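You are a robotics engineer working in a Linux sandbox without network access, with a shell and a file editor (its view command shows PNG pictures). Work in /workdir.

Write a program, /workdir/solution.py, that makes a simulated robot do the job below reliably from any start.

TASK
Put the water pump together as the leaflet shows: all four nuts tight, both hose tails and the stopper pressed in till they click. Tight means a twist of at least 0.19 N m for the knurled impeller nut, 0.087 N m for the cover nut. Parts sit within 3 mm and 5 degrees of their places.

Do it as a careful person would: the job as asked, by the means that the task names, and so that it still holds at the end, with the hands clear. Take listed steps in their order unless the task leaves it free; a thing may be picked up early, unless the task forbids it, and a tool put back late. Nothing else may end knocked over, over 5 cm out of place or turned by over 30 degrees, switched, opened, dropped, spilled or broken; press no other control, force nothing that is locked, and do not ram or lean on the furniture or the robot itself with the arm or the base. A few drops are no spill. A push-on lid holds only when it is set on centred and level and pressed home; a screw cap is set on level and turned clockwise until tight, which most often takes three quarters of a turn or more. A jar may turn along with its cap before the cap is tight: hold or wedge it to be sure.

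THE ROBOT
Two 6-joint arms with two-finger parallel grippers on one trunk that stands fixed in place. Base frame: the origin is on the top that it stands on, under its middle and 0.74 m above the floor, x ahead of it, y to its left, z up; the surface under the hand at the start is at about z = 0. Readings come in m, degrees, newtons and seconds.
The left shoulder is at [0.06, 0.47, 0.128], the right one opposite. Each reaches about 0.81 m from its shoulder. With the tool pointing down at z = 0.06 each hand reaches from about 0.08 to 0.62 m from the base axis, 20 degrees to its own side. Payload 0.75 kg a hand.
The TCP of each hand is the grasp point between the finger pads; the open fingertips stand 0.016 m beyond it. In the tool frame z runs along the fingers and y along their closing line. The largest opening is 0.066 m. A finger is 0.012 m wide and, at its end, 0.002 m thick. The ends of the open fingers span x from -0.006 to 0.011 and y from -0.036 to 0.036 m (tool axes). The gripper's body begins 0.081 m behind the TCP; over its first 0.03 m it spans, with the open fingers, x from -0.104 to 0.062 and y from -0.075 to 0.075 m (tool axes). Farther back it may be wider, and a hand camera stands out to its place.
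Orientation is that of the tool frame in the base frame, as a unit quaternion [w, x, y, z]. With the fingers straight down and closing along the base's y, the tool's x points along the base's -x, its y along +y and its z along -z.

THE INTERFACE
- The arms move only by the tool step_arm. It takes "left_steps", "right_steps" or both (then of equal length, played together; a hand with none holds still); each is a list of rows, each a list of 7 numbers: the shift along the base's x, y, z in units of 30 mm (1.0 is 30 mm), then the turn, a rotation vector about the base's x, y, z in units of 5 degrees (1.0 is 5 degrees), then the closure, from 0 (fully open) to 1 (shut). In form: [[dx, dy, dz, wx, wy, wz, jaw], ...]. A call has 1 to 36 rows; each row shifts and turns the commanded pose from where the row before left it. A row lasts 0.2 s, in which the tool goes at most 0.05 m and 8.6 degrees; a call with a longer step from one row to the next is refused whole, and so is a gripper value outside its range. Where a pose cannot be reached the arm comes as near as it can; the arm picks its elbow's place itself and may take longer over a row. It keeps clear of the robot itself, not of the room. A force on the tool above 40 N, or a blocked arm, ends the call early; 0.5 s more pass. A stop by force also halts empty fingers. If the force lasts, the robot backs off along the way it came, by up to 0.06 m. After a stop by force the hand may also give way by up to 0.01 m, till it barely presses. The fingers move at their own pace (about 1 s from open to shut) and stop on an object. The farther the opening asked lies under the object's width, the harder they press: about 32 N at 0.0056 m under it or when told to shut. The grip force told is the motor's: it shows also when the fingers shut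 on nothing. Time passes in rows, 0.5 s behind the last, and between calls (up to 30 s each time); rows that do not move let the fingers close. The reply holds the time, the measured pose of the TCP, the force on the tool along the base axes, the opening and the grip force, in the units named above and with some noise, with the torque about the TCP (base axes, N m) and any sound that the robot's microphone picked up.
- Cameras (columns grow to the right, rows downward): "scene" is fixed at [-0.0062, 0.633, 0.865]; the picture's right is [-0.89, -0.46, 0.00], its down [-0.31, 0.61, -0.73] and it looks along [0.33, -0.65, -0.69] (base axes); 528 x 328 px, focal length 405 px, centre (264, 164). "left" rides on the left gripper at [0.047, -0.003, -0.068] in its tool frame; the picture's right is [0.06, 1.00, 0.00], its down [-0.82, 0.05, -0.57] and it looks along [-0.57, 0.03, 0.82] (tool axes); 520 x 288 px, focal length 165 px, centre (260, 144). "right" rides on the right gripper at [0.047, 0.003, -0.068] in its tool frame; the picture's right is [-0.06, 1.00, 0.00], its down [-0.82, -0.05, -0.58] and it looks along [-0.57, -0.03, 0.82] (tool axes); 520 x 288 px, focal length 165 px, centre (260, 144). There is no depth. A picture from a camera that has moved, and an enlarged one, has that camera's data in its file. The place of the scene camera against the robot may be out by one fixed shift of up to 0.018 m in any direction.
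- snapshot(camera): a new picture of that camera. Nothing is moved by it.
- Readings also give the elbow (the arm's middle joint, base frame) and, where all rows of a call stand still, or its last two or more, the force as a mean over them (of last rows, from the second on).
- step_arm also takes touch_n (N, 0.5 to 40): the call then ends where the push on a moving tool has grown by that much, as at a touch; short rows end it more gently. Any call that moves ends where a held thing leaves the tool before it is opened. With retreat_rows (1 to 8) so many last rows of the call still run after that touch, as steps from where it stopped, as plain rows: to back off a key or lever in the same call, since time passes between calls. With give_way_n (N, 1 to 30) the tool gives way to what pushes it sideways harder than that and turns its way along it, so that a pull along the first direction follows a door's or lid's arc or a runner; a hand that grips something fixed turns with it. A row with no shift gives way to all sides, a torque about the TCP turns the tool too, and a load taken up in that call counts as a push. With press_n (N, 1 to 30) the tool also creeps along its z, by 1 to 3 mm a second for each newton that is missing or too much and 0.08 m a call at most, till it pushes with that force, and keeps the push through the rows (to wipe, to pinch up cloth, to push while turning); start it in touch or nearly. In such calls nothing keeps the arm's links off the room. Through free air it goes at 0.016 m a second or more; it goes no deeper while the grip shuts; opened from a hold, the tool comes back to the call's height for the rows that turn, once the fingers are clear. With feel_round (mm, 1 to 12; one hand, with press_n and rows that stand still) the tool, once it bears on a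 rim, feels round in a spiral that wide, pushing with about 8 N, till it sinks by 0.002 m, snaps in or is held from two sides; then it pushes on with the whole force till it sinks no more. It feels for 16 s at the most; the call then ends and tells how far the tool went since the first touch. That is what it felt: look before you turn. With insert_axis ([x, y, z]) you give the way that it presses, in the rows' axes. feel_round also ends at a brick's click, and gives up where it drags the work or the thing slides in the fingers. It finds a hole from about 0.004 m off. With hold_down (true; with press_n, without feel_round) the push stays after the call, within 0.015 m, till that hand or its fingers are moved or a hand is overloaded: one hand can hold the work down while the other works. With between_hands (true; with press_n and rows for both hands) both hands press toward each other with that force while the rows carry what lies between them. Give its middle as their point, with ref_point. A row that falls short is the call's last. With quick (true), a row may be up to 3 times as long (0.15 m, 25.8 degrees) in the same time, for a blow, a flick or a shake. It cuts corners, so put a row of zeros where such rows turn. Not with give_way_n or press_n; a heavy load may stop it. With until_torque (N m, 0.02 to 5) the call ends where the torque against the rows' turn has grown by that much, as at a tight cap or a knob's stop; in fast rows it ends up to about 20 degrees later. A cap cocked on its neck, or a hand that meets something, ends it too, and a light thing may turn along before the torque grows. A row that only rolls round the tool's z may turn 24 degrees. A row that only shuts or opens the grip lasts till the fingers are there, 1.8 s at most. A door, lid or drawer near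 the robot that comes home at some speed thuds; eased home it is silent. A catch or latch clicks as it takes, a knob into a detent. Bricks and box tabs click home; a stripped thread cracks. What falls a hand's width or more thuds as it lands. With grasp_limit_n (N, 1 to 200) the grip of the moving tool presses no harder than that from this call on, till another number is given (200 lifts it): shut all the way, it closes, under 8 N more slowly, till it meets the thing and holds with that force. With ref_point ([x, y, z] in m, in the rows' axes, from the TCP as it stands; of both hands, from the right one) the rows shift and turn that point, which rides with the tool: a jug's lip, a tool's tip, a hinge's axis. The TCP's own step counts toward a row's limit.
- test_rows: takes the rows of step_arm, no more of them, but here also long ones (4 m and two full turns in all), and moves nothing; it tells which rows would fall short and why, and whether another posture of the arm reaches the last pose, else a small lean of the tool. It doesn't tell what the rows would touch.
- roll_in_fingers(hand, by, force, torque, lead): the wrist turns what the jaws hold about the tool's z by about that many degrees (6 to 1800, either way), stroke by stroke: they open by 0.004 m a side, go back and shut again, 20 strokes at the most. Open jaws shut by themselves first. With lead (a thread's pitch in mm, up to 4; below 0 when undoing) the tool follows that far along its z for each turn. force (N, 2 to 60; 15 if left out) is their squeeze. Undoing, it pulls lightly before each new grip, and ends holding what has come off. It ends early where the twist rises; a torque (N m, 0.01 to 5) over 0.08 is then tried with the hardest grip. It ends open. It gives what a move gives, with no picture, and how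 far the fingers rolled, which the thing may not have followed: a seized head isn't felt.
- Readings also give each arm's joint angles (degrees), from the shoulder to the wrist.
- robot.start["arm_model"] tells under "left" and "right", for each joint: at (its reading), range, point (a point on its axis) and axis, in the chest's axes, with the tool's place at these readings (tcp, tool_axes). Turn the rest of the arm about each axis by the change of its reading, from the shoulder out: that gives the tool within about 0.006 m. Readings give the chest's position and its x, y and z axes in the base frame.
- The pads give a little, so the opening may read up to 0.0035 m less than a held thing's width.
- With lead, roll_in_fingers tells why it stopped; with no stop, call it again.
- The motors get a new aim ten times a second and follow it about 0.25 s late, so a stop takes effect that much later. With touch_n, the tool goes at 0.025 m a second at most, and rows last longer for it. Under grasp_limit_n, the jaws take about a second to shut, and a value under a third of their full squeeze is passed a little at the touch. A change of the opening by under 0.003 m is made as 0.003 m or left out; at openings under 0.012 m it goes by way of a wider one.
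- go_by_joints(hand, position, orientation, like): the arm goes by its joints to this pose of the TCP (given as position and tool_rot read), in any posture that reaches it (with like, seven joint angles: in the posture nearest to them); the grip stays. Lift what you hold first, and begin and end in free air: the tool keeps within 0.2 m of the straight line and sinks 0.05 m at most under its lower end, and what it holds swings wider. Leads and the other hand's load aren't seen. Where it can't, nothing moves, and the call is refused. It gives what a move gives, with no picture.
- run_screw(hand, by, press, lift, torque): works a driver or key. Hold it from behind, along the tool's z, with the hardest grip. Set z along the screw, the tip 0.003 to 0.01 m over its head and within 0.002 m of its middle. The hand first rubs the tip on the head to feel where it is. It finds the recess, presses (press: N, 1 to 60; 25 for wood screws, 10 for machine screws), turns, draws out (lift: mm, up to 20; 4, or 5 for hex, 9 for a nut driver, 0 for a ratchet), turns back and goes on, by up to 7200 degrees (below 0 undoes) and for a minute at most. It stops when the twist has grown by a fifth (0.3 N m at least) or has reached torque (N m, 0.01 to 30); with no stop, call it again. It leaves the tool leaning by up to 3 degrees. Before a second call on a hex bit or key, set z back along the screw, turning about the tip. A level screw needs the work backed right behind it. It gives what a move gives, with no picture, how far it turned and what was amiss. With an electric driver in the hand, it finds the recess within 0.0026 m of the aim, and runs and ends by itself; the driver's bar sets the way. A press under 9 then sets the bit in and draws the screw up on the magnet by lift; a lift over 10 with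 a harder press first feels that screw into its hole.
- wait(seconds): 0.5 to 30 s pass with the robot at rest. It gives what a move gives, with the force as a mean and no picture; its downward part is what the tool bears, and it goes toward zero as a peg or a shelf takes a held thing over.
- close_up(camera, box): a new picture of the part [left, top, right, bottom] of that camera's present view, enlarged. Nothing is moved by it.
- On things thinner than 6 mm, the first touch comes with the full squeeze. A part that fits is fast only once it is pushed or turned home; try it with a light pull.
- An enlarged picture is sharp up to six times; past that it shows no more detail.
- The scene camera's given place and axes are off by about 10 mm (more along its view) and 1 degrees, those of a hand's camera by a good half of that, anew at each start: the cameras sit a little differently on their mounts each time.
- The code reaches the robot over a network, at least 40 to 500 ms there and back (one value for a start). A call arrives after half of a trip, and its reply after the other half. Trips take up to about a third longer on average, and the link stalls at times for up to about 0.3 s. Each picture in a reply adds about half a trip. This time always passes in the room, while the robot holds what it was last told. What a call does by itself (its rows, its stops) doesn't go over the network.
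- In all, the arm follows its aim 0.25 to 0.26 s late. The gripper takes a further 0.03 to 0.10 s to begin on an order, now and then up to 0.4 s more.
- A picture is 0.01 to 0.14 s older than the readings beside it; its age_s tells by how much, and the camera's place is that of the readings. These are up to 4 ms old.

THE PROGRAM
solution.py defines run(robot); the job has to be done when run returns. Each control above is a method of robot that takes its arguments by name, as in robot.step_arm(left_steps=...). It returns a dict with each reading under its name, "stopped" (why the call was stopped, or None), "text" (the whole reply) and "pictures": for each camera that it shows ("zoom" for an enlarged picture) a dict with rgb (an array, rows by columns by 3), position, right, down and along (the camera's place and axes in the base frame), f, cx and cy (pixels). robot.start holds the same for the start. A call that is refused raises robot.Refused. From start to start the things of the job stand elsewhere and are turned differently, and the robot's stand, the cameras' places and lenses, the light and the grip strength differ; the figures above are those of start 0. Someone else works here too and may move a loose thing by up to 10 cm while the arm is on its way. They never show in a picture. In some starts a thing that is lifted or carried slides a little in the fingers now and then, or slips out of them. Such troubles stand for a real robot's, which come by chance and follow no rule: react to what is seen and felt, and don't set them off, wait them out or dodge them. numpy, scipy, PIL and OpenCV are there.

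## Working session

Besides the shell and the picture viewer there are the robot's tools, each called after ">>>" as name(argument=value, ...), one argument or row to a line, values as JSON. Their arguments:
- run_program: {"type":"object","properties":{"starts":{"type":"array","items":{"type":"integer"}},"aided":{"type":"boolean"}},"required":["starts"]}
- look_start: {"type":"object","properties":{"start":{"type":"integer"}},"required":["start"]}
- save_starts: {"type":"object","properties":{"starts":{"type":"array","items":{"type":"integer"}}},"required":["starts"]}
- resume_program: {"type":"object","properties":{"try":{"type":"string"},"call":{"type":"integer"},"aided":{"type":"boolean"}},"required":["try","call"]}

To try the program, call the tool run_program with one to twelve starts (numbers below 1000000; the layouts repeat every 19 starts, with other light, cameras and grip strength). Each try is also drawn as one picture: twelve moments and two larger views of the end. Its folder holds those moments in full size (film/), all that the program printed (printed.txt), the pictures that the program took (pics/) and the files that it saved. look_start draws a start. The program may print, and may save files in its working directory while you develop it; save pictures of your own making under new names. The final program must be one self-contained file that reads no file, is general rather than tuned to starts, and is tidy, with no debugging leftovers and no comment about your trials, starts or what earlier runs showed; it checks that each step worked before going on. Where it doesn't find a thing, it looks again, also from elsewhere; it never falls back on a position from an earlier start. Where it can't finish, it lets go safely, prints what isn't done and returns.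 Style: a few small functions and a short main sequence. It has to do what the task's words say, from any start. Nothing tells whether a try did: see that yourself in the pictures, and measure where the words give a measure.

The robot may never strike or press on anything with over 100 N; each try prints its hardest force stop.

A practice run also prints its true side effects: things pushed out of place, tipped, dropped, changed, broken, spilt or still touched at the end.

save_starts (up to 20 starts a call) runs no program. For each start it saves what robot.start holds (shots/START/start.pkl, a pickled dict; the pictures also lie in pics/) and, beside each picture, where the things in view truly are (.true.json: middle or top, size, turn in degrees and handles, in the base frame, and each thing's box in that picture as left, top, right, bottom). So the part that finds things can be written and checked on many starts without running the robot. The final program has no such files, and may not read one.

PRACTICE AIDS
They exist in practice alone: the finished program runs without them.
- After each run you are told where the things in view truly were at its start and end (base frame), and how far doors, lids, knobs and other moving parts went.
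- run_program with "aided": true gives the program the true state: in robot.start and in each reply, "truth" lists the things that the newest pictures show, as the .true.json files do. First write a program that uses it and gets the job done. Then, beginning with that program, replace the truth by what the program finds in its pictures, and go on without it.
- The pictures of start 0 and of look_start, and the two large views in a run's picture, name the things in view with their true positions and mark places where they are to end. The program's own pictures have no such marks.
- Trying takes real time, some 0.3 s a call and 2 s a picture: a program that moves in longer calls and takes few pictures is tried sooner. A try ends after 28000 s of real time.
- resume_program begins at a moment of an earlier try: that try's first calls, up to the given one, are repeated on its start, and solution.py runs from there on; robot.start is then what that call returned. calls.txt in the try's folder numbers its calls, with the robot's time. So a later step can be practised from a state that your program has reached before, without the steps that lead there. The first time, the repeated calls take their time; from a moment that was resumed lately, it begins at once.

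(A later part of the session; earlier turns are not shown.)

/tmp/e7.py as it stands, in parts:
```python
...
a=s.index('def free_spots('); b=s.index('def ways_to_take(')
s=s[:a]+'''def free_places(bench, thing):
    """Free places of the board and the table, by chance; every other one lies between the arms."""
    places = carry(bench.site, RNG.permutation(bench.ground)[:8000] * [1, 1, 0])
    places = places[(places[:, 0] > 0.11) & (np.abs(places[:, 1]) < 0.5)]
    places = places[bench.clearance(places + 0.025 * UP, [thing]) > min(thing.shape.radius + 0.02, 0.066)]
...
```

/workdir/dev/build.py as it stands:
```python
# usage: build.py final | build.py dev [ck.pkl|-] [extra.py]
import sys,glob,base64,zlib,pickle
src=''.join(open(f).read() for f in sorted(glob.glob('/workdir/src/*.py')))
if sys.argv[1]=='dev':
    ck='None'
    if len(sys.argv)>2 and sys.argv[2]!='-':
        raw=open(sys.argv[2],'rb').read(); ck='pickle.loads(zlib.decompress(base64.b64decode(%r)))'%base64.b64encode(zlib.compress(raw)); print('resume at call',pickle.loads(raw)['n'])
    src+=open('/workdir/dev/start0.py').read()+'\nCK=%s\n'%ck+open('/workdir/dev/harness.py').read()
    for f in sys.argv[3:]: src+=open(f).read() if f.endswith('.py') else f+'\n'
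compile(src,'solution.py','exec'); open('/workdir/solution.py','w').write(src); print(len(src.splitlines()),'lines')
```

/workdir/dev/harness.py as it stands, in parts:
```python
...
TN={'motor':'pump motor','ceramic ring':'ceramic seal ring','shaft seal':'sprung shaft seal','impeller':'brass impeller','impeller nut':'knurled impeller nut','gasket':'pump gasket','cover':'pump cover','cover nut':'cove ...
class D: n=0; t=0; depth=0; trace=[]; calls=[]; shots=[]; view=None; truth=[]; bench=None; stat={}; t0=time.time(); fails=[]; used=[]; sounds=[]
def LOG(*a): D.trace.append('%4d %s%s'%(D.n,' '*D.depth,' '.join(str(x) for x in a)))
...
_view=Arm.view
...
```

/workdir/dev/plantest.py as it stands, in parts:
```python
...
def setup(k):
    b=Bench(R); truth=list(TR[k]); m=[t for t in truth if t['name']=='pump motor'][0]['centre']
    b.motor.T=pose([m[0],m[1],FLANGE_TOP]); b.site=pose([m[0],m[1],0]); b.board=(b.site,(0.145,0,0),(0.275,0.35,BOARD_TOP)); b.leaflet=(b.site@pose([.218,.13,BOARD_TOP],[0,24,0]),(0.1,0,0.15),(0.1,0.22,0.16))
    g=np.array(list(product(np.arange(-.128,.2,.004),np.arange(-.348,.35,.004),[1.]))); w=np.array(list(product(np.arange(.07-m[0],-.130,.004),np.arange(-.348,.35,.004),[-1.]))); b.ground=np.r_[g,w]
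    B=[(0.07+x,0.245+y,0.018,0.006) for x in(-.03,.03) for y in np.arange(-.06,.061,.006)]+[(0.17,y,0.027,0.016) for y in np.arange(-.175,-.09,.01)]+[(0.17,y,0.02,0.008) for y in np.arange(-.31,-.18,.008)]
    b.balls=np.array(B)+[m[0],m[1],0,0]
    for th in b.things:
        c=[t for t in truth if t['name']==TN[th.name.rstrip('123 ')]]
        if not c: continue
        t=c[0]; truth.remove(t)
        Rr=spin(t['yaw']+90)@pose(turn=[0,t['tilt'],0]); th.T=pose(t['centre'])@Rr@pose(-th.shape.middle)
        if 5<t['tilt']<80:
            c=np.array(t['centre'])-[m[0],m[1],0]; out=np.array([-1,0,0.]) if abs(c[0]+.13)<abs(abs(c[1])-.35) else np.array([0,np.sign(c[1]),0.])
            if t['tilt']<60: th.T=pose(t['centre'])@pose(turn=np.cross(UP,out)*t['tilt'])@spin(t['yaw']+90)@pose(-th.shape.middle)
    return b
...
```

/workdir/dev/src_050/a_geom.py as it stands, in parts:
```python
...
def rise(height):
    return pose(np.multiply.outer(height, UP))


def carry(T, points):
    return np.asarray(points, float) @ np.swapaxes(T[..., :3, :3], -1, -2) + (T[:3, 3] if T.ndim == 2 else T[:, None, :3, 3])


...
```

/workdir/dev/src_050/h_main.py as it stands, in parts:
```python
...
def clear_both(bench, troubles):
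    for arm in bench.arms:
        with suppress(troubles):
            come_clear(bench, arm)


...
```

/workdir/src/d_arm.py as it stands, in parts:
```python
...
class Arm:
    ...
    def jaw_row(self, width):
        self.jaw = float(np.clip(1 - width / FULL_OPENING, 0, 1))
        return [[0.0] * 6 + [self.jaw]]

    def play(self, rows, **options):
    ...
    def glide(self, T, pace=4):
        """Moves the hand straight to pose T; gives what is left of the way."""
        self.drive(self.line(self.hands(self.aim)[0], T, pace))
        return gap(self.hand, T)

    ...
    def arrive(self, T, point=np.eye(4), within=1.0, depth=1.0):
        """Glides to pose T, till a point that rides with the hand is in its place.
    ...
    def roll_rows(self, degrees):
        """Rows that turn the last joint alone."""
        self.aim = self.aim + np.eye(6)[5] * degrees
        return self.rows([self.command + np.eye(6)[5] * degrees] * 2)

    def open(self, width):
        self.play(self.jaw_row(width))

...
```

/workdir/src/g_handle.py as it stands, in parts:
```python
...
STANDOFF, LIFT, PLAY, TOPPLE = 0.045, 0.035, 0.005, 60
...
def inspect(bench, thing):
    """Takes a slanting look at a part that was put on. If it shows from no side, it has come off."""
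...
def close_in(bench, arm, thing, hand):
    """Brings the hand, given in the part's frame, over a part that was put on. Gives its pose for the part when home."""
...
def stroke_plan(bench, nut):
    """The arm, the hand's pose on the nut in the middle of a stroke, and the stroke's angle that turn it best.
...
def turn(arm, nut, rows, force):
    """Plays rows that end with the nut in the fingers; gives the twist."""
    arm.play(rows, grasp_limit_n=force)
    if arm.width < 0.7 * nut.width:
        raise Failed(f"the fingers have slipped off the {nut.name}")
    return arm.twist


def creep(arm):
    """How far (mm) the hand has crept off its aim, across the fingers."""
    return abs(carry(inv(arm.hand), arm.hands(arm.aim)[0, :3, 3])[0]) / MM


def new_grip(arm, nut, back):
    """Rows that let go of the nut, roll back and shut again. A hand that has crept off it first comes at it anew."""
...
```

```bash
cd /workdir && cat src/d_arm.py
```

```text
# ---------------------------------------------------------------- one arm

SAG = np.array([0, -2.1, -0.4, 0, 0, 0])
FRICTION = np.array([0.08, 1.3, 0.58, 0.1, 0.15, 0.1])
TIP = np.array([2.5, 0, 16, 0, 0, 0])


class Arm:
    """One arm. The hand's frame lies between the fingertips; the trim makes up for what the motors misread."""

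    def __init__(self, robot, side):
        self.robot, self.side, start = robot, side, robot.start
        self.shoulder = np.add(start["chest position"], start["arm_model"][side]["point"][1])
        self.read(start)
        picture = start["pictures"][side]
        self.mount = inv(self.tool) @ self.camera_pose(picture)
        self.focal, self.frame = picture["f"], np.array(picture["rgb"].shape[1::-1])
        self.command, self.aim, self.bias, self.way = self.q, self.q, np.zeros(6), np.zeros(6)
        self.trim, self.lens, self.other, self.jaw, self.adrift, self.clicks = np.zeros(14), None, None, 0.0, True, 0
        self.held, self.hold, self.source, self.sightings = None, None, None, []

    def read(self, reply):
        self.reply, self.width = reply, reply[self.side + "_width"]
        w, x, y, z = reply[self.side + "_tool_rot"]
        self.tool = pose(reply[self.side + "_position"], Rotation.from_quat([x, y, z, w]).as_rotvec(degrees=True))
        self.q = backward(pose(-self.shoulder) @ self.tool)[0]

    @staticmethod
    def camera_pose(picture):
        axes = np.c_[picture["right"], picture["down"], picture["along"]]
        return pose(picture["position"], Rotation.from_matrix(axes).as_rotvec(degrees=True))

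    def frames(self, trim):
        return pose(self.shoulder + trim[11:] * MM), nudge(np.eye(4), TIP + trim[5:11]), np.r_[trim[:5], 0]

    def hands(self, q, trim=None):
        """True poses of the hand at rows of joint readings."""
        base, tip, offset = self.frames(self.trim if trim is None else trim)
        return base @ forward(q + offset)[2] @ tip

    def joints(self, T):
        """Joint readings at which the hand truly has these poses."""
        base, tip, offset = self.frames(self.trim)
        return backward(inv(base) @ T @ inv(tip)) - offset

    def reach(self, T):
        """Joint readings for one pose; where that is too far off, with the hand leant outward as little as need be."""
        hinge = np.cross(ray(bearing(T[:3, 3] - self.shoulder)), UP)
        q = self.joints(nudge(T, np.outer(np.arange(0, 25, 0.25), np.r_[0, 0, 0, hinge])))
        return q[np.argmax(q[:, 2] > JOINT_LOW[2])]

    @property
    def hand(self):
        return self.hands(self.q)[0]

    @property
    def holding(self):
        return bool(self.held) and abs(self.width - self.held.span(inv(self.hold)) + 0.0015) < 0.004

    def nearest(self, poses):
        return poses[np.abs(self.joints(poses) - self.q).sum(1).argmin()]

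    def rows(self, commands):
        """Joint commands as rows, split where a row would be too long."""
        rows = []
        for q in commands:
            step = gap(*forward([self.command, q])[2])
            only_roll = np.abs(q - self.command)[:5].max() < 1e-6
            count = int(max(norm(step[:3]) / 42, norm(step[3:]) / (22 if only_roll else 7.8))) + 1
            T, self.command = forward(np.linspace(self.command, q, count + 1))[2], q
            rows += [[*row, self.jaw] for row in (gap(T[:-1], T[1:]) / [30, 30, 30, 5, 5, 5]).tolist()]
        return rows

    def jaw_row(self, width):
        self.jaw = float(np.clip(1 - width / FULL_OPENING, 0, 1))
        return [[0.0] * 6 + [self.jaw]]

    def play(self, rows, **options):
        for i in range(0, len(rows), 36):
            self.read(self.robot.step_arm(**{self.side + "_steps": rows[i:i + 36]}, **options))
            self.clicks += any(sound in str(self.reply.get("heard")) for sound in ("click", "snap"))
            if self.reply["stopped"] or "out of reach" in self.reply["text"]:
                for arm in (self, self.other):
                    arm.read(self.reply)
                    arm.aim, arm.bias, arm.way, arm.adrift = arm.q, np.zeros(6), np.zeros(6), True
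                    arm.command = arm.lead(arm.q)
                if any(word in str(self.reply["stopped"]) for word in ("force", "blocked")):
                    raise HeldUp(f"the {self.side} arm was held up")
                raise Failed(f"the {self.side} hand lost its hold or fell short")

    def anchor(self):
        """Rows only tell steps; this sets the commanded pose itself, so that it is known. Needs free air."""
        T = pose(self.shoulder) @ forward(self.command)[2][0]
        x, y, z, w = Rotation.from_matrix(T[:3, :3]).as_quat().tolist()
        with suppress(self.robot.Refused):
            self.read(self.robot.go_by_joints(hand=self.side, position=T[:3, 3].tolist(), orientation=[w, x, y, z],
                                              like=list(self.reply[self.side + "_joint angles"])))
            self.adrift = False

    def lead(self, q):
        """The command that brings the joints to q against gravity, and against friction the way they move."""
        elbow, wrist, T = forward(q)
        load = np.hypot(*(0.4 * elbow + 0.6 * wrist + 0.6 * T[:, :3, 3])[0, :2])
        return q + self.bias + SAG * [1, load, 1, 1, 1, 1] + self.way * FRICTION * [1, load + 0.3, 1, 1, 1, 1]

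    def drive(self, path, settle=False):
        """Leads the joints along the path. Settling takes the push against friction off again, so that they hold still."""
        commands, turned = [], self.aim
        for q in path:
            moved = np.abs(q - turned) > 0.08
            self.way, turned = np.where(moved, np.sign(q - turned), self.way), np.where(moved, q, turned)
            commands.append(self.lead(q))
        self.aim = path[-1]
        if settle:
            self.way = np.zeros(6)
            commands += [commands[-1]] * 2 + [self.lead(self.aim)] * 2
        self.play(self.rows(commands))

    def steps(self, a, b, pace):
        """The straight joint path from one posture to another, in steps of a row at this share of the full pace."""
        way = norm(gap(*self.hands(np.array([a, b])))[:3])
        return np.linspace(a, b, int(max(way / 26, np.abs(b - a).max() / 6) / pace) + 2)[1:]

    def line(self, start, end, pace):
        """The joint path that takes the hand straight from one pose to another by at most so many mm a row."""
        step = gap(start, end)
        count = int(max(norm(step[:3]), 3 * norm(step[3:])) / pace) + 1
        path = np.array([self.reach(nudge(start, step * (i + 1) / count)) for i in range(count)])
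        if joint_room(path).min() < -3 or np.abs(np.diff([*self.joints(start), *path], axis=0)).max() > 40:
            raise Failed(f"the {self.side} arm does not reach")
        return list(path)

    def glide(self, T, pace=4):
        """Moves the hand straight to pose T; gives what is left of the way."""
        self.drive(self.line(self.hands(self.aim)[0], T, pace))
        return gap(self.hand, T)

    def rates(self, point):
        """How a point that rides with the hand moves for a degree of each joint."""
        at, *moved = self.hands(self.q + np.r_[[np.zeros(6)], np.eye(6) * 0.1]) @ point
        return gap(at, np.array(moved)) * 10

    def arrive(self, T, point=np.eye(4), within=1.0, depth=1.0):
        """Glides to pose T, till a point that rides with the hand is in its place.

        The joints stick and slip in small moves, so a miss is mended by a new run-up. The shoulder and the pan may
        not move at all; half of their error is left to the other joints."""
        back, weight = gap(T, self.hands(self.aim)[0])[:3], np.array([1, 1, 1, 0.05, 0.05, 0.5])
        back = pose(back / norm(back) * 0.012) @ T
        self.drive(self.line(self.hands(self.aim)[0], T, 3), settle=True)
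        for tries in range(24):
            miss, rates = gap(self.hand @ point, T @ point), self.rates(point)
            aside = norm((miss - rates[1] * miss[2] / rates[1, 2])[:2])
            if aside < within + 0.025 * tries and abs(miss[2]) < depth + 0.08 * tries + max(self.force[2] - 5, 0) / 4:
                return
            if tries > 7 and norm(miss[:3]) > 7 or tries > 1 and norm(miss[:3]) > 3.5 and norm(self.force) > 20:
                break
            outer = np.linalg.lstsq((rates[2:] * weight).T, miss * weight)[0]
            self.bias = np.clip(self.bias + (self.aim - self.q + np.r_[0, 0, outer]) / min(2.5 + tries, 6), -1.5, 1.5)
            self.drive(self.line(T, back, 6) + self.line(back, T, 3), settle=True)
        if norm(gap(self.hand @ point, T @ point)[:3]) > 3.5:
            raise Failed(f"the {self.side} hand does not get to its place")

    def sink(self, depth):
        """Lowers the hand by so many mm with the shoulder alone, so that no other joint slips."""
        step = np.eye(6)[1] * depth / -self.rates(np.eye(4))[1, 2]
        self.drive(self.aim + np.outer([0.25, 0.5, 0.75, 1], step))

    def relax(self):
        """Commands the joints to where they are, so that the hand does not push."""
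        self.aim, self.bias, self.way = self.q, np.zeros(6), np.zeros(6)
        self.play(self.rows([self.lead(self.q)]))

    def level_rows(self):
        """A row in which the shoulder works the hand back to the height of its aim, from where the work has drawn it."""
        error = np.eye(6)[1] * gap(self.hand, self.hands(self.aim)[0])[2] / self.rates(np.eye(4))[1, 2]
        self.bias = np.clip(self.bias + 0.3 * error, -1.5, 1.5)
        return self.rows([self.lead(self.aim) + np.clip(2.5 * error, -0.6, 1.5)])

    def roll_rows(self, degrees):
        """Rows that turn the last joint alone."""
        self.aim = self.aim + np.eye(6)[5] * degrees
        return self.rows([self.command + np.eye(6)[5] * degrees] * 2)

    def open(self, width):
        self.play(self.jaw_row(width))

    def shut(self, force):
        self.play(self.jaw_row(0) * 2, grasp_limit_n=force)

    @property
    def force(self):
        return np.array(self.reply[self.side + "_force"])

    @property
    def twist(self):
        return -np.dot(self.reply[self.side + "_torque"], self.tool[:3, 2])

    def view(self, point, radius):
        """An enlarged picture of the ball round a point of the room."""
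        seen = carry(inv(self.hand @ self.lens), point)
        size, depth = self.frame, max(seen[2], 0.02)
        half = size / size[1] * np.clip(self.focal * radius * norm(seen) / depth ** 2, 24, size[1] / 2)
        centre = np.clip(self.focal * seen[:2] / depth + size / 2, half, size - half)
        box = np.clip(np.round([*centre - half, *centre + half]), 0, [*size, *size]).astype(int).tolist()
        picture = self.robot.close_up(camera=self.side, box=box)["pictures"]["zoom"]
        self.q = backward(pose(-self.shoulder) @ self.camera_pose(picture) @ inv(self.mount))[0]
        view = View(picture, self.hand @ self.lens, [planes @ inv(self.hand) for planes in finger_planes(self.width)])
        view.q = self.q
        return view

    def learn_lens(self):
        """Finds how the camera sits against the fingers, from a wide and a close picture of them."""
        self.lens = inv(nudge(np.eye(4), TIP)) @ self.mount
        for width, radius, tries in ((0.03, 0.042, 400), (FULL_OPENING, 0.033, 10)):
            self.play(self.jaw_row(width) * 3)
            view = self.view(self.hand[:3, 3], radius)
            view.T, view.fingers = self.lens, []
            T, share = best_fit([view], finger_edges(self.width), np.eye(4), doubt(10, 10, 0.35, 0.35), tries, reaches=WIDE)
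            self.lens = inv(T) @ self.lens
        if share < 0.6:
            raise Failed(f"the {self.side} camera does not show its fingers")
```

```bash
cd /workdir && sed -i "s/^    b=Bench(R); truth=list(TR\[k\]);/    b=Bench(R)\n    for a,d in zip(b.arms,ck('052_start230','cal')['arms']): a.lens=d['lens']\n    truth=list(TR[k]);/" dev/plantest.py && OMP_NUM_THREADS=1 timeout 560 python3 dev/plantest.py > /tmp/pt.txt 2>&1; sort -n /tmp/pt.txt | awk -F'|' '{print substr($1,1,3), "|", $(NF-4), "|", $(NF-3), "|", $(NF-2), "|", $(NF-1)}'
```

```text
 0  |  r45/45  |  r15/0>r45/45  |  l45/45>r15/15  |  r15/15 
 1  |  Er0/0>r45/45  |  El15/0>l45/45  |  r30/60  |  l30/30 
 2  |  Er45/0>r45/45  |  r25/45  |  r30/60  |  r30/60 
 3  |  r30/60  |  l45/45  |  l0/0>l45/45  |  l15/15 
 4  |  r15/15>r45/45  |  r15/15>r45/45  |  sr21/15>r45/45(9s)  |  l30/30 
 5  |  r45/45  |  l30/60  |  Esl45/30>r45/45  |  l15/15 
 6  |  r15/15>r45/45  |  r33/60  |  l15/0>r45/45  |  l30/30 
 7  |  r45/45  |  r15/15>r45/45  |  r47/45  |  l30/60 
 8  |  r0/0>r45/45  |  r15/0>r45/45  |  r45/45  |  r15/0>r45/45(11s) 
 9  |  sl45/45>r30/60  |  r30/60  |  r30/60  |  l15/15 
10  |  r45/45  |  r45/45  |  r0/0>r45/45  |  l30/30 
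11  |  r0/0>r45/45  |  r30/60  |  r30/60  |  l15/15 
12  |  r45/45  |  r21/15>r45/45  |    |  l30/30 
13  |  r45/45  |  Er15/0>r45/45(8s)  |  r45/45  |  l15/15 
14  |  r30/60  |  l45/45  |  l33/60  |  l15/15 
15  |  r30/60  |  r31/45  |  l45/45>l30/60(17s)  |  r30/30 
16  |  r0/0>r45/45  |  l15/15>l45/45  |  r33/60  |  l28/60 
17  |  r45/45  |  r47/45  |  l30/30>l30/60(12s)  |  r30/30 
18  |  r45/45  |  r33/60  |  l30/60  |  r30/30 
```

```bash
cd /workdir && cat > dev/endcheck.py <<'E'
_install2=install
def endcheck(bench,nut):
    inspect(bench,nut)
    arm, middle, stroke = stroke_plan(bench, nut)
    arm.open(nut.width + 0.015)
    home = close_in(bench, arm, nut, middle)
    arm.open(nut.width + PLAY + 0.002)
    arm.arrive(home, within=0.7)
    def yaw():
        m=carry(nut.place,nut.shape.middle); _view(arm,m,.02)
        c=[t for t in D.truth if t['name']==TN[nut.name.rstrip('123 ')] and norm(m-t['centre'])<.025]
        return c[0]['yaw'] if c else np.nan
    y0=yaw(); turned=stroke/2
    for k in range(2):
        arm.play(new_grip(arm,nut,turned),grasp_limit_n=200); s=f'{arm.twist*100:.0f}/{(y0-yaw()+90)%360-90:.0f}'
        for turned in range(5,31,5):
            tw=turn(arm,nut,arm.roll_rows(5),200); s+=f' {tw*100:.0f}/{(y0-yaw()+90)%360-90:.0f}'
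            if creep(arm)>4 or tw>nut.thread.twist*2.2: break
        LOG('CHECK',nut.name,s)
    arm.play(arm.jaw_row(nut.width + PLAY) + arm.roll_rows(stroke / 2 - turned))
    arm.glide(rise(0.035) @ home, 5)
def install(b,th,*a):
    _install2(b,th,*a)
    if th.name=='cover nut 3':
        for nut in b.things[6:8]:
            D.n0=D.n
            try: endcheck(b,nut)
            except Failed: clear_both(b,a[0])
E
python3 dev/build.py dev - && OMP_NUM_THREADS=1 timeout 570 python3 dev/smoke.py 39 2>&1 | tail -3 | cut -c1-300; python3 dev/build.py dev - dev/endcheck.py; python3 -c "
for n in range(231,275): print(n,n%19,end='; ')"
```

```text
1917 lines
 515   press_plan black hose tail left lean 0
 533   !! check_hold Failed('the orange hose tail is not in the fingers')
 539   press_plan orange hose tail left lean 8
1945 lines
231 3; 232 4; 233 5; 234 6; 235 7; 236 8; 237 9; 238 10; 239 11; 240 12; 241 13; 242 14; 243 15; 244 16; 245 17; 246 18; 247 0; 248 1; 249 2; 250 3; 251 4; 252 5; 253 6; 254 7; 255 8; 256 9; 257 10; 258 11; 259 12; 260 13; 261 14; 262 15; 263 16; 264 17; 265 18; 266 0; 267 1; 268 2; 269 3; 270 4; 271 5; 272 6; 273 7; 274 8; 
```

```bash
cd /workdir && tail -8 dev/smoke.py | cut -c1-250; ls -la /tmp/smoke* 2>/dev/null | head; tail -3 /tmp/smoke*/trace.txt 2>/dev/null
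```

```text
B=Bench(Counted(Fake(),START0)); restore(B,st); CUR=[None]; D.n0=D.n
G['sight']=lambda b,a,th,*x:(th.T,.9)
def sos(b,a,th): th.T=th.place@rise(.0005)
G['see_on_seat']=sos; Thing.lose=lambda s:None
for th in B.things:
    CUR[0]=th
    if th.T is not None: G['install'](B,th,(Failed,))
print(SUMMARY); print('\n'.join(l for l in D.trace if '!!' in l or '_plan' in l))
-rw-r--r-- 1 agent agent 1507 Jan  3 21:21 /tmp/smoke.py
```

>>> run_program(
  starts=[232,251,239,258,233,238,244,268,236,247,245,246],
  aided=true,
)

```text
start 232: the program ran to its end; ended at 2664 s after 1224 calls; force stops 0; side effects: none; picture: runs/053_start232/film.png
truly, at the start (base frame, m): ceramic seal ring middle [0.187, 0.091, 0.01], turned -71.0 degrees; sprung shaft seal middle [0.475, 0.133, 0.019], turned 104.0 degrees; brass impeller middle [0.193, 0.277, 0.016], turned 17.0 degrees; pump gasket middle [0.4, 0.245, 0.026], turned -90.0 degrees; pump cover middle [0.367, -0.337, 0.046], turned -117.0 degrees; inlet strainer middle [0.247, 0.118, 0.028], turned -87.0 degrees; knurled impeller nut middle [0.298, 0.315, 0.018], turned -40.0 degrees; cover nut middle [0.477, -0.01, 0.017], turned -175.0 degrees; cover nut middle [0.338, -0.185, 0.017], turned -174.0 degrees; cover nut middle [0.412, -0.2, 0.017], turned -174.0 degrees; black hose tail middle [0.202, -0.341, 0.025], turned 148.0 degrees; orange hose tail middle [0.227, 0.028, 0.026], turned -175.0 degrees; priming stopper middle [0.204, -0.075, 0.019], turned -119.0 degrees; pump motor middle [0.33, 0.0, 0.098], turned -90.0 degrees; gasket rest middle [0.4, 0.245, 0.018], turned -90.0 degrees; pump work board middle [0.475, 0.0, 0.006], turned -90.0 degrees
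truly, at the end (base frame, m): sprung shaft seal middle [0.33, 0.0, 0.153], turned 52.0 degrees; pump gasket middle [0.329, 0.0, 0.138], turned -90.0 degrees; pump cover middle [0.329, 0.0, 0.174], turned -90.0 degrees; inlet strainer middle [0.329, 0.018, 0.234], turned -36.0 degrees; knurled impeller nut middle [0.33, 0.0, 0.179], turned 43.0 degrees; cover nut middle [0.379, 0.0, 0.157], turned -72.0 degrees; cover nut middle [0.306, 0.043, 0.157], turned 169.0 degrees; cover nut middle [0.305, -0.042, 0.157], turned -171.0 degrees; black hose tail middle [0.329, 0.017, 0.217], turned -136.0 degrees; orange hose tail middle [0.329, -0.018, 0.217], turned 29.0 degrees; priming stopper middle [0.353, 0.0, 0.207], turned -78.0 degrees; gasket rest middle [0.4, 0.245, 0.018], turned -90.0 degrees
0:p1 1:p1P1 2:p1 3:p1s1 4:p1 5:p1 6:k2p1s1 7:p2s1 8:p1s1 9:k2p1P1 10:k2p1P1 11:k2p1P1 12:k2p1!1 real 3471

start 251: the program ran to its end; ended at 3946 s after 1592 calls; force stops 1, the hardest at 42 N; side effects: none; picture: runs/053_start251/film.png
truly, at the start (base frame, m): ceramic seal ring middle [0.187, 0.091, 0.01], turned -71.0 degrees; sprung shaft seal middle [0.475, 0.133, 0.019], turned 104.0 degrees; brass impeller middle [0.193, 0.277, 0.016], turned 17.0 degrees; pump gasket middle [0.4, 0.245, 0.026], turned -90.0 degrees; pump cover middle [0.367, -0.337, 0.046], turned -117.0 degrees; inlet strainer middle [0.247, 0.118, 0.028], turned -87.0 degrees; knurled impeller nut middle [0.298, 0.315, 0.018], turned -40.0 degrees; cover nut middle [0.477, -0.01, 0.017], turned -175.0 degrees; cover nut middle [0.338, -0.185, 0.017], turned -174.0 degrees; cover nut middle [0.412, -0.2, 0.017], turned -174.0 degrees; black hose tail middle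 [0.202, -0.341, 0.025], turned 148.0 degrees; orange hose tail middle [0.227, 0.028, 0.026], turned -175.0 degrees; priming stopper middle [0.204, -0.075, 0.019], turned -119.0 degrees; pump motor middle [0.33, 0.0, 0.098], turned -90.0 degrees; gasket rest middle [0.4, 0.245, 0.018], turned -90.0 degrees; pump work board middle [0.475, 0.0, 0.006], turned -90.0 degrees
truly, at the end (base frame, m): sprung shaft seal middle [0.331, 0.0, 0.153], turned 72.0 degrees; brass impeller middle [0.331, 0.0, 0.166], turned 125.0 degrees; pump gasket middle [0.33, 0.0, 0.138], turned -90.0 degrees; pump cover middle [0.33, 0.001, 0.174], turned -90.0 degrees; inlet strainer middle [0.33, 0.019, 0.234], turned -33.0 degrees; knurled impeller nut middle [0.33, 0.0, 0.179], turned -11.0 degrees; cover nut middle [0.306, -0.042, 0.157], turned -174.0 degrees; cover nut middle [0.379, 0.0, 0.157], turned -67.0 degrees; black hose tail middle [0.33, 0.019, 0.217], turned -137.0 degrees; orange hose tail middle [0.33, -0.016, 0.217], turned -20.0 degrees; priming stopper middle [0.354, 0.001, 0.207], turned -76.0 degrees; gasket rest middle [0.4, 0.245, 0.018], turned -90.0 degrees
0:p1 1:p1P1!1 2:p2 3:p1s1!2 4:p1 5:p1 6:p1s2 7:k2p1s1 8:p1s1 9:k2p1P1 10:k2p1P1 11:k3p2P1!1 12:p1 real 4469

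start 239: the program ran to its end; ended at 2657 s after 1247 calls; force stops 0; side effects: none; picture: runs/053_start239/film.png
truly, at the start (base frame, m): ceramic seal ring middle [0.33, -0.135, 0.016], turned 39.0 degrees; sprung shaft seal middle [0.441, 0.254, 0.019], turned -77.0 degrees; brass impeller middle [0.14, 0.299, 0.016], turned -159.0 degrees; pump gasket middle [0.35, 0.245, 0.026], turned -90.0 degrees; pump cover middle [0.301, -0.307, 0.046], turned 0.0 degrees; inlet strainer middle [0.401, 0.114, 0.028], turned 7.0 degrees; knurled impeller nut middle [0.196, -0.146, 0.018], turned -10.0 degrees; cover nut middle [0.182, -0.093, 0.017], turned -175.0 degrees; cover nut middle [0.138, -0.23, 0.005], turned 141.0 degrees; cover nut middle [0.162, -0.003, 0.017], turned -175.0 degrees; black hose tail middle [0.214, -0.295, 0.026], turned 1.0 degrees; orange hose tail middle [0.243, -0.19, 0.026], turned 36.0 degrees; priming stopper middle [0.303, -0.212, 0.019], turned 136.0 degrees; pump motor middle [0.28, 0.0, 0.098], turned -90.0 degrees; gasket rest middle [0.35, 0.245, 0.018], turned -90.0 degrees; pump work board middle [0.425, 0.0, 0.006], turned -90.0 degrees
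truly, at the end (base frame, m): ceramic seal ring middle [0.28, 0.0, 0.141], turned -13.0 degrees; sprung shaft seal middle [0.281, 0.0, 0.153], turned 161.0 degrees; pump gasket middle [0.28, 0.001, 0.138], turned -90.0 degrees; pump cover middle [0.279, 0.0, 0.174], turned -90.0 degrees; inlet strainer middle [0.28, 0.017, 0.234], turned 39.0 degrees; cover nut middle [0.256, -0.042, 0.157], turned -170.0 degrees; cover nut middle [0.329, 0.0, 0.157], turned -114.0 degrees; black hose tail middle [0.279, 0.017, 0.217], turned -172.0 degrees; orange hose tail middle [0.28, -0.018, 0.217], turned -101.0 degrees; priming stopper middle [0.303, 0.0, 0.207], turned -61.0 degrees; gasket rest middle [0.35, 0.245, 0.018], turned -90.0 degrees
0:p1 1:p1P1 2:p1 3:k2p1s1!1 4:p1 5:p1 6:k2p1s1 7:k2p1s1 8:p1s1 9:p2P1 10:p1P1 11:p1P1 12:p1 real 3406

start 258: the program ran to its end; ended at 2538 s after 1214 calls; force stops 0; side effects: none; picture: runs/053_start258/film.png
truly, at the start (base frame, m): ceramic seal ring middle [0.33, -0.135, 0.016], turned 39.0 degrees; sprung shaft seal middle [0.441, 0.254, 0.019], turned -77.0 degrees; brass impeller middle [0.14, 0.299, 0.016], turned -159.0 degrees; pump gasket middle [0.35, 0.245, 0.026], turned -90.0 degrees; pump cover middle [0.301, -0.307, 0.046], turned 0.0 degrees; inlet strainer middle [0.401, 0.114, 0.028], turned 7.0 degrees; knurled impeller nut middle [0.196, -0.146, 0.018], turned -10.0 degrees; black hose tail middle [0.214, -0.295, 0.026], turned 1.0 degrees; orange hose tail middle [0.243, -0.19, 0.026], turned 36.0 degrees; priming stopper middle [0.303, -0.212, 0.019], turned 136.0 degrees; pump motor middle [0.28, 0.0, 0.098], turned -90.0 degrees; nut driver middle [0.45, -0.2, 0.027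], turned -90.0 degrees; gasket rest middle [0.35, 0.245, 0.018], turned -90.0 degrees; pump work board middle [0.425, 0.0, 0.006], turned -90.0 degrees
truly, at the end (base frame, m): sprung shaft seal middle [0.28, -0.001, 0.153], turned -38.0 degrees; pump gasket middle [0.28, 0.001, 0.138], turned -90.0 degrees; pump cover middle [0.28, 0.0, 0.174], turned -90.0 degrees; inlet strainer middle [0.28, 0.018, 0.234], turned 36.0 degrees; cover nut middle [0.256, -0.042, 0.157], turned -150.0 degrees; cover nut middle [0.329, 0.0, 0.157], turned -127.0 degrees; cover nut middle [0.256, 0.042, 0.157], turned 152.0 degrees; black hose tail middle [0.28, 0.018, 0.217], turned -177.0 degrees; orange hose tail middle [0.28, -0.017, 0.217], turned -96.0 degrees; priming stopper middle [0.304, 0.0, 0.207], turned -60.0 degrees; gasket rest middle [0.35, 0.245, 0.018], turned -90.0 degrees
0:p1 1:p1P1 2:p1 3:p1s1 4:p1 5:p1 6:k2p1s1 7:k2p1s1 8:p1s1 9:p2P1 10:p1P1 11:p1P1 12:p1 real 3406

start 233: the program ran to its end; ended at 3248 s after 1334 calls; force stops 0; side effects: none; picture: runs/053_start233/film.png
truly, at the start (base frame, m): ceramic seal ring middle [0.33, 0.161, 0.016], turned 91.0 degrees; sprung shaft seal middle [0.211, 0.036, 0.019], turned -85.0 degrees; brass impeller middle [0.196, 0.386, 0.018], turned 71.0 degrees; pump gasket middle [0.4, 0.295, 0.026], turned -90.0 degrees; pump cover middle [0.36, -0.312, 0.044], turned 91.0 degrees; inlet strainer middle [0.445, 0.104, 0.028], turned 164.0 degrees; knurled impeller nut middle [0.2, 0.097, 0.018], turned -13.0 degrees; cover nut middle [0.327, -0.06, 0.017], turned -176.0 degrees; cover nut middle [0.376, -0.189, 0.017], turned -176.0 degrees; cover nut middle [0.43, -0.06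, 0.017], turned -176.0 degrees; black hose tail middle [0.49, 0.168, 0.026], turned 157.0 degrees; orange hose tail middle [0.448, 0.058, 0.026], turned 104.0 degrees; priming stopper middle [0.239, -0.275, 0.019], turned -132.0 degrees; pump motor middle [0.33, 0.05, 0.098], turned -90.0 degrees; gasket rest middle [0.4, 0.295, 0.018], turned -90.0 degrees; pump work board middle [0.475, 0.05, 0.006], turned -90.0 degrees
truly, at the end (base frame, m): ceramic seal ring middle [0.331, 0.05, 0.141], turned 99.0 degrees; sprung shaft seal middle [0.331, 0.049, 0.153], turned -78.0 degrees; brass impeller middle [0.33, 0.05, 0.166], turned -91.0 degrees; pump gasket middle [0.33, 0.051, 0.138], turned -90.0 degrees; pump cover middle [0.33, 0.049, 0.174], turned -90.0 degrees; inlet strainer middle [0.329, 0.066, 0.234], turned 160.0 degrees; knurled impeller nut middle [0.331, 0.05, 0.179], turned -86.0 degrees; cover nut middle [0.306, 0.008, 0.157], turned -161.0 degrees; cover nut middle [0.38, 0.05, 0.157], turned -118.0 degrees; cover nut middle [0.306, 0.092, 0.157], turned -56.0 degrees; black hose tail middle [0.33, 0.067, 0.217], turned 157.0 degrees; orange hose tail middle [0.33, 0.032, 0.217], turned -155.0 degrees; priming stopper middle [0.354, 0.049, 0.207], turned -125.0 degrees; gasket rest middle [0.4, 0.295, 0.018], turned -90.0 degrees
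0:p1 1:p1P1 2:p1 3:p1s1 4:p1 5:k2p1 6:p1s1 7:k3p1s1!1 8:k2p1s1 9:p1P1 10:p1P1 11:k2p1P1 12:k2p1!1 real 4045

start 238: the program ran to its end; ended at 3243 s after 1234 calls; force stops 0; side effects: none; picture: runs/053_start238/film.png
truly, at the start (base frame, m): ceramic seal ring middle [0.308, -0.236, 0.016], turned 131.0 degrees; sprung shaft seal middle [0.48, 0.02, 0.019], turned 0.0 degrees; brass impeller middle [0.278, 0.268, 0.019], turned -14.0 degrees; pump gasket middle [0.4, 0.195, 0.026], turned -90.0 degrees; pump cover middle [0.362, -0.37, 0.046], turned -83.0 degrees; inlet strainer middle [0.29, 0.197, 0.028], turned 8.0 degrees; knurled impeller nut middle [0.241, 0.101, 0.018], turned -17.0 degrees; cover nut middle [0.334, 0.044, 0.017], turned -175.0 degrees; cover nut middle [0.185, -0.004, 0.005], turned -117.0 degrees; cover nut middle [0.216, -0.093, 0.017], turned -176.0 degrees; black hose tail middle [0.374, -0.226, 0.026], turned 158.0 degrees; orange hose tail middle [0.22, -0.284, 0.026], turned 139.0 degrees; priming stopper middle [0.277, -0.163, 0.019], turned -128.0 degrees; pump motor middle [0.33, -0.05, 0.098], turned -90.0 degrees; pump work board middle [0.475, -0.05, 0.006], turned -90.0 degrees; nut driver middle [0.5, -0.25, 0.027], turned -90.0 degrees
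truly, at the end (base frame, m): brass impeller middle [0.331, -0.049, 0.166], turned 105.0 degrees; pump gasket middle [0.331, -0.048, 0.138], turned 149.0 degrees; pump cover middle [0.33, -0.048, 0.174], turned -90.0 degrees; inlet strainer middle [0.33, -0.031, 0.234], turned -82.0 degrees; cover nut middle [0.306, -0.091, 0.157], turned 153.0 degrees; cover nut middle [0.307, -0.006, 0.157], turned 151.0 degrees; black hose tail middle [0.33, -0.03, 0.217], turned -180.0 degrees; orange hose tail middle [0.33, -0.065, 0.217], turned -114.0 degrees; priming stopper middle [0.354, -0.048, 0.207], turned -175.0 degrees
0:p1 1:p1P1 2:p1 3:p1s1 4:p1 5:p1 6:p1s1 7:p1s1 8:p1s1 9:k2p1P1 10:p1P1 11:p2P1 12:p1 real 4154

start 244: the program ran to its end; ended at 2994 s after 1364 calls; force stops 0; side effects: none; picture: runs/053_start244/film.png
truly, at the start (base frame, m): ceramic seal ring middle [0.476, 0.221, 0.016], turned 48.0 degrees; sprung shaft seal middle [0.208, -0.013, 0.019], turned -90.0 degrees; brass impeller middle [0.263, 0.405, 0.017], turned 26.0 degrees; pump gasket middle [0.4, 0.295, 0.026], turned -90.0 degrees; pump cover middle [0.189, -0.25, 0.045], turned -3.0 degrees; inlet strainer middle [0.332, 0.432, 0.012], turned -174.0 degrees; knurled impeller nut middle [0.47, 0.067, 0.018], turned 40.0 degrees; cover nut middle [0.237, 0.187, 0.017], turned -177.0 degrees; cover nut middle [0.465, -0.005, 0.017], turned -176.0 degrees; cover nut middle [0.318, -0.236, 0.017], turned -176.0 degrees; black hose tail middle [0.431, 0.148, 0.026], turned -102.0 degrees; orange hose tail middle [0.453, -0.117, 0.026], turned -107.0 degrees; priming stopper middle [0.442, -0.071, 0.019], turned 60.0 degrees; pump motor middle [0.33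, 0.05, 0.098], turned -90.0 degrees; gasket rest middle [0.4, 0.295, 0.018], turned -90.0 degrees; pump work board middle [0.475, 0.05, 0.006], turned -90.0 degrees
truly, at the end (base frame, m): ceramic seal ring middle [0.33, 0.05, 0.141], turned 123.0 degrees; sprung shaft seal middle [0.331, 0.05, 0.153], turned -154.0 degrees; brass impeller middle [0.331, 0.05, 0.166], turned -137.0 degrees; pump gasket middle [0.331, 0.051, 0.138], turned 150.0 degrees; pump cover middle [0.331, 0.049, 0.174], turned -90.0 degrees; inlet strainer middle [0.331, 0.067, 0.234], turned 143.0 degrees; knurled impeller nut middle [0.33, 0.05, 0.179], turned 44.0 degrees; cover nut middle [0.379, 0.05, 0.157], turned 49.0 degrees; cover nut middle [0.306, 0.008, 0.157], turned 154.0 degrees; cover nut middle [0.306, 0.093, 0.157], turned 157.0 degrees; black hose tail middle [0.331, 0.067, 0.217], turned -180.0 degrees; orange hose tail middle [0.331, 0.032, 0.217], turned -131.0 degrees; priming stopper middle [0.355, 0.049, 0.207], turned -80.0 degrees; gasket rest middle [0.4, 0.295, 0.018], turned -90.0 degrees
0:p1 1:p1P1 2:p1 3:p1s1 4:p1 5:k2p1 6:p1s1 7:p1s1 8:k2p1s1 9:k2p1P1 10:k2p1P1 11:p2P1 12:p1 real 3707

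start 268: the program ran to its end; ended at 3629 s after 1659 calls; force stops 0; side effects: none; picture: runs/053_start268/film.png
truly, at the start (base frame, m): ceramic seal ring middle [0.449, -0.165, 0.016], turned -137.0 degrees; sprung shaft seal middle [0.257, -0.262, 0.019], turned 166.0 degrees; brass impeller middle [0.281, 0.151, 0.019], turned -9.0 degrees; pump gasket middle [0.4, 0.095, 0.026], turned -90.0 degrees; pump cover middle [0.347, -0.517, 0.044], turned 116.0 degrees; inlet strainer middle [0.176, 0.0, 0.012], turned -90.0 degrees; knurled impeller nut middle [0.31, -0.323, 0.018], turned 33.0 degrees; cover nut middle [0.32, -0.272, 0.017], turned -175.0 degrees; cover nut middle [0.214, -0.076, 0.017], turned -176.0 degrees; black hose tail middle [0.189, -0.343, 0.017], turned -150.0 degrees; orange hose tail middle [0.36, -0.314, 0.026], turned -94.0 degrees; priming stopper middle [0.185, -0.132, 0.007], turned -155.0 degrees; pump motor middle [0.33, -0.15, 0.098], turned -90.0 degrees; nut driver middle [0.5, -0.35, 0.027], turned -90.0 degrees; pump work board middle [0.475, -0.15, 0.006], turned -90.0 degrees
truly, at the end (base frame, m): ceramic seal ring middle [0.33, -0.149, 0.141], turned -168.0 degrees; brass impeller middle [0.331, -0.148, 0.166], turned 14.0 degrees; pump gasket middle [0.331, -0.149, 0.138], turned -89.0 degrees; pump cover middle [0.33, -0.148, 0.174], turned -89.0 degrees; inlet strainer middle [0.331, -0.13, 0.234], turned 17.0 degrees; cover nut middle [0.38, -0.149, 0.157], turned 165.0 degrees; cover nut middle [0.306, -0.191, 0.157], turned 162.0 degrees; cover nut middle [0.306, -0.106, 0.157], turned 83.0 degrees; black hose tail middle [0.33, -0.13, 0.217], turned -167.0 degrees;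 orange hose tail middle [0.331, -0.165, 0.217], turned -102.0 degrees; priming stopper middle [0.355, -0.148, 0.207], turned 15.0 degrees; nut driver middle [0.5, -0.35, 0.027], turned -90.0 degrees; pump motor middle [0.331, -0.149, 0.098], turned -90.0 degrees
0:p1 1:p1P1 2:p1 3:p1s1 4:p1 5:p1 6:k2p1s1!1 7:k3p1s1!1 8:p1s1 9:p1P1 10:p1P1 11:p1P1 12:k3p1!1 real 4189

start 236: the program ran to its end; ended at 3090 s after 1354 calls; force stops 0; side effects: none; picture: runs/053_start236/film.png
truly, at the start (base frame, m): ceramic seal ring middle [0.236, 0.354, 0.014], turned -104.0 degrees; sprung shaft seal middle [0.442, 0.267, 0.019], turned 15.0 degrees; brass impeller middle [0.154, 0.101, 0.019], turned 118.0 degrees; pump gasket middle [0.35, 0.245, 0.026], turned -90.0 degrees; pump cover middle [0.348, -0.358, 0.045], turned 108.0 degrees; inlet strainer middle [0.123, 0.028, 0.012], turned 95.0 degrees; knurled impeller nut middle [0.239, 0.144, 0.018], turned 103.0 degrees; cover nut middle [0.303, -0.104, 0.017], turned -173.0 degrees; cover nut middle [0.23, -0.103, 0.017], turned -174.0 degrees; cover nut middle [0.21, -0.333, 0.017], turned -174.0 degrees; black hose tail middle [0.162, -0.067, 0.026], turned -78.0 degrees; orange hose tail middle [0.285, -0.21, 0.026], turned 93.0 degrees; priming stopper middle [0.418, -0.059, 0.019], turned 112.0 degrees; gasket rest middle [0.35, 0.245, 0.018], turned -90.0 degrees; pump motor middle [0.28, 0.0, 0.098], turned -90.0 degrees; pump leaflet middle [0.594, 0.13, 0.145], turned -90.0 degrees
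truly, at the end (base frame, m): ceramic seal ring middle [0.28, 0.0, 0.141], turned 60.0 degrees; sprung shaft seal middle [0.281, 0.001, 0.153], turned -68.0 degrees; pump gasket middle [0.28, 0.002, 0.138], turned -90.0 degrees; pump cover middle [0.28, 0.002, 0.174], turned -90.0 degrees; inlet strainer middle [0.28, 0.02, 0.234], turned 149.0 degrees; knurled impeller nut middle [0.28, 0.001, 0.179], turned 61.0 degrees; cover nut middle [0.256, -0.042, 0.157], turned -149.0 degrees; cover nut middle [0.329, 0.001, 0.157], turned -73.0 degrees; black hose tail middle [0.28, 0.019, 0.217], turned 150.0 degrees; orange hose tail middle [0.28, -0.016, 0.217], turned -83.0 degrees; priming stopper middle [0.304, 0.002, 0.207], turned 150.0 degrees; gasket rest middle [0.35, 0.245, 0.018], turned -90.0 degrees
0:p1 1:p1P1 2:p1 3:p2s1 4:p1 5:p2 6:p1s1 7:p2s1 8:k2p1s1!1 9:k4p1P1!1 10:p1P1 11:p2P1 12:k2p1 real 3736

start 247: the program ran to its end; ended at 2671 s after 1268 calls; force stops 0; side effects: none; picture: runs/053_start247/film.png
truly, at the start (base frame, m): ceramic seal ring middle [0.312, 0.094, 0.016], turned -84.0 degrees; sprung shaft seal middle [0.438, 0.002, 0.019], turned -85.0 degrees; brass impeller middle [0.202, 0.141, 0.019], turned 12.0 degrees; pump gasket middle [0.4, 0.095, 0.026], turned -90.0 degrees; pump cover middle [0.364, -0.424, 0.046], turned -46.0 degrees; inlet strainer middle [0.369, -0.277, 0.028], turned 25.0 degrees; knurled impeller nut middle [0.48, -0.179, 0.018], turned 180.0 degrees; cover nut middle [0.282, 0.016, 0.017], turned -177.0 degrees; cover nut middle [0.422, -0.238, 0.017], turned -177.0 degrees; cover nut middle [0.495, -0.133, 0.017], turned -176.0 degrees; black hose tail middle [0.17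, -0.347, 0.014], turned 62.0 degrees; orange hose tail middle [0.491, -0.069, 0.026], turned 33.0 degrees; priming stopper middle [0.203, -0.145, 0.019], turned 133.0 degrees; pump motor middle [0.33, -0.15, 0.098], turned -90.0 degrees; pump work board middle [0.475, -0.15, 0.006], turned -90.0 degrees; nut driver middle [0.5, -0.35, 0.027], turned -90.0 degrees
truly, at the end (base frame, m): ceramic seal ring middle [0.331, -0.15, 0.141], turned -110.0 degrees; sprung shaft seal middle [0.331, -0.149, 0.153], turned -129.0 degrees; pump gasket middle [0.331, -0.149, 0.138], turned -90.0 degrees; pump cover middle [0.33, -0.15, 0.174], turned -89.0 degrees; inlet strainer middle [0.33, -0.132, 0.234], turned -3.0 degrees; cover nut middle [0.306, -0.107, 0.157], turned 140.0 degrees; cover nut middle [0.306, -0.192, 0.157], turned -102.0 degrees; black hose tail middle [0.33, -0.132, 0.217], turned -134.0 degrees; orange hose tail middle [0.331, -0.167, 0.217], turned -105.0 degrees; priming stopper middle [0.355, -0.149, 0.207], turned -77.0 degrees; nut driver middle [0.5, -0.35, 0.027], turned -90.0 degrees; pump motor middle [0.33, -0.149, 0.098], turned -90.0 degrees
0:p1 1:p1P1 2:p1 3:k2p1s1!1 4:p1 5:p1 6:p1s1 7:p1s1 8:k2p1s1 9:k2p1P1 10:p2P1 11:p1P1 12:p1 real 3410

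start 245: the program ran to its end; ended at 3054 s after 1250 calls; force stops 1, the hardest at 40 N; side effects: none; picture: runs/053_start245/film.png
truly, at the start (base frame, m): ceramic seal ring middle [0.318, -0.148, 0.016], turned 128.0 degrees; sprung shaft seal middle [0.138, 0.084, 0.012], turned -70.0 degrees; brass impeller middle [0.431, 0.128, 0.019], turned 172.0 degrees; pump gasket middle [0.35, 0.245, 0.026], turned -90.0 degrees; pump cover middle [0.212, -0.33, 0.046], turned 68.0 degrees; inlet strainer middle [0.166, -0.069, 0.028], turned -11.0 degrees; knurled impeller nut middle [0.16, 0.214, 0.018], turned -68.0 degrees; cover nut middle [0.236, 0.159, 0.017], turned -174.0 degrees; cover nut middle [0.268, 0.12, 0.017], turned -174.0 degrees; cover nut middle [0.437, -0.028, 0.017], turned -175.0 degrees; black hose tail middle [0.334, -0.218, 0.026], turned 140.0 degrees; orange hose tail middle [0.392, 0.007, 0.026], turned 158.0 degrees; priming stopper middle [0.394, -0.123, 0.019], turned 178.0 degrees; pump motor middle [0.28, 0.0, 0.098], turned -90.0 degrees; gasket rest middle [0.35, 0.245, 0.018], turned -90.0 degrees; nut driver middle [0.45, -0.2, 0.027], turned -90.0 degrees
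truly, at the end (base frame, m): ceramic seal ring middle [0.28, 0.0, 0.141], turned 35.0 degrees; brass impeller middle [0.28, 0.001, 0.166], turned -174.0 degrees; pump gasket middle [0.279, 0.002, 0.138], turned 150.0 degrees; pump cover middle [0.28, 0.002, 0.174], turned -90.0 degrees; inlet strainer middle [0.28, 0.019, 0.234], turned 33.0 degrees; knurled impeller nut middle [0.28, 0.001, 0.179], turned -4.0 degrees; cover nut middle [0.256, 0.043, 0.157], turned 157.0 degrees; cover nut middle [0.256, -0.042, 0.157], turned 166.0 degrees; cover nut middle [0.329, 0.001, 0.157], turned -69.0 degrees; black hose tail middle [0.28, 0.019, 0.217], turned -160.0 degrees; orange hose tail middle [0.28, -0.016, 0.217], turned -59.0 degrees; priming stopper middle [0.304, 0.002, 0.207], turned -149.0 degrees; gasket rest middle [0.35, 0.245, 0.018], turned -90.0 degrees
0:p1 1:p1P1!1 2:p1 3:p1s1 4:p1 5:p1 6:k2p1s1 7:p1s1 8:k2p1s1 9:p1P1 10:k2p1P1!1 11:k2p2P1 12:p1 real 3862

start 246: the program ran to its end; ended at 2809 s after 1276 calls; force stops 0; side effects: none; picture: runs/053_start246/film.png
truly, at the start (base frame, m): ceramic seal ring middle [0.435, 0.074, 0.016], turned 15.0 degrees; sprung shaft seal middle [0.325, 0.132, 0.019], turned 107.0 degrees; brass impeller middle [0.238, 0.321, 0.019], turned 43.0 degrees; pump gasket middle [0.35, 0.245, 0.026], turned -90.0 degrees; pump cover middle [0.35, -0.255, 0.046], turned -90.0 degrees; inlet strainer middle [0.164, -0.11, 0.028], turned -5.0 degrees; knurled impeller nut middle [0.142, -0.021, 0.012], turned -94.0 degrees; cover nut middle [0.416, -0.133, 0.017], turned -177.0 degrees; cover nut middle [0.229, -0.251, 0.017], turned -176.0 degrees; black hose tail middle [0.153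, -0.23, 0.026], turned 151.0 degrees; orange hose tail middle [0.37, 0.106, 0.026], turned 6.0 degrees; priming stopper middle [0.265, -0.254, 0.019], turned -165.0 degrees; pump motor middle [0.28, 0.0, 0.098], turned -90.0 degrees; gasket rest middle [0.35, 0.245, 0.018], turned -90.0 degrees; pump work board middle [0.425, 0.0, 0.006], turned -90.0 degrees; nut driver middle [0.45, -0.2, 0.027], turned -90.0 degrees
truly, at the end (base frame, m): ceramic seal ring middle [0.28, 0.001, 0.141], turned 6.0 degrees; sprung shaft seal middle [0.281, 0.001, 0.153], turned 153.0 degrees; brass impeller middle [0.28, 0.0, 0.166], turned 119.0 degrees; pump gasket middle [0.28, 0.0, 0.138], turned 149.0 degrees; pump cover middle [0.279, 0.0, 0.174], turned -91.0 degrees; inlet strainer middle [0.28, 0.018, 0.234], turned 67.0 degrees; cover nut middle [0.329, 0.0, 0.157], turned -73.0 degrees; cover nut middle [0.256, 0.043, 0.157], turned 167.0 degrees; cover nut middle [0.256, -0.042, 0.157], turned -180.0 degrees; black hose tail middle [0.28, 0.017, 0.217], turned -158.0 degrees; orange hose tail middle [0.279, -0.018, 0.217], turned 167.0 degrees; priming stopper middle [0.303, 0.0, 0.207], turned -65.0 degrees; gasket rest middle [0.35, 0.245, 0.018], turned -90.0 degrees
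0:p1 1:p1P1 2:p1 3:k2p1s1 4:p1 5:p1 6:k2p1s1 7:p3s1 8:p7s1 9:p1P1 10:p1P1 11:p2P1 12:p1 real 3656
```

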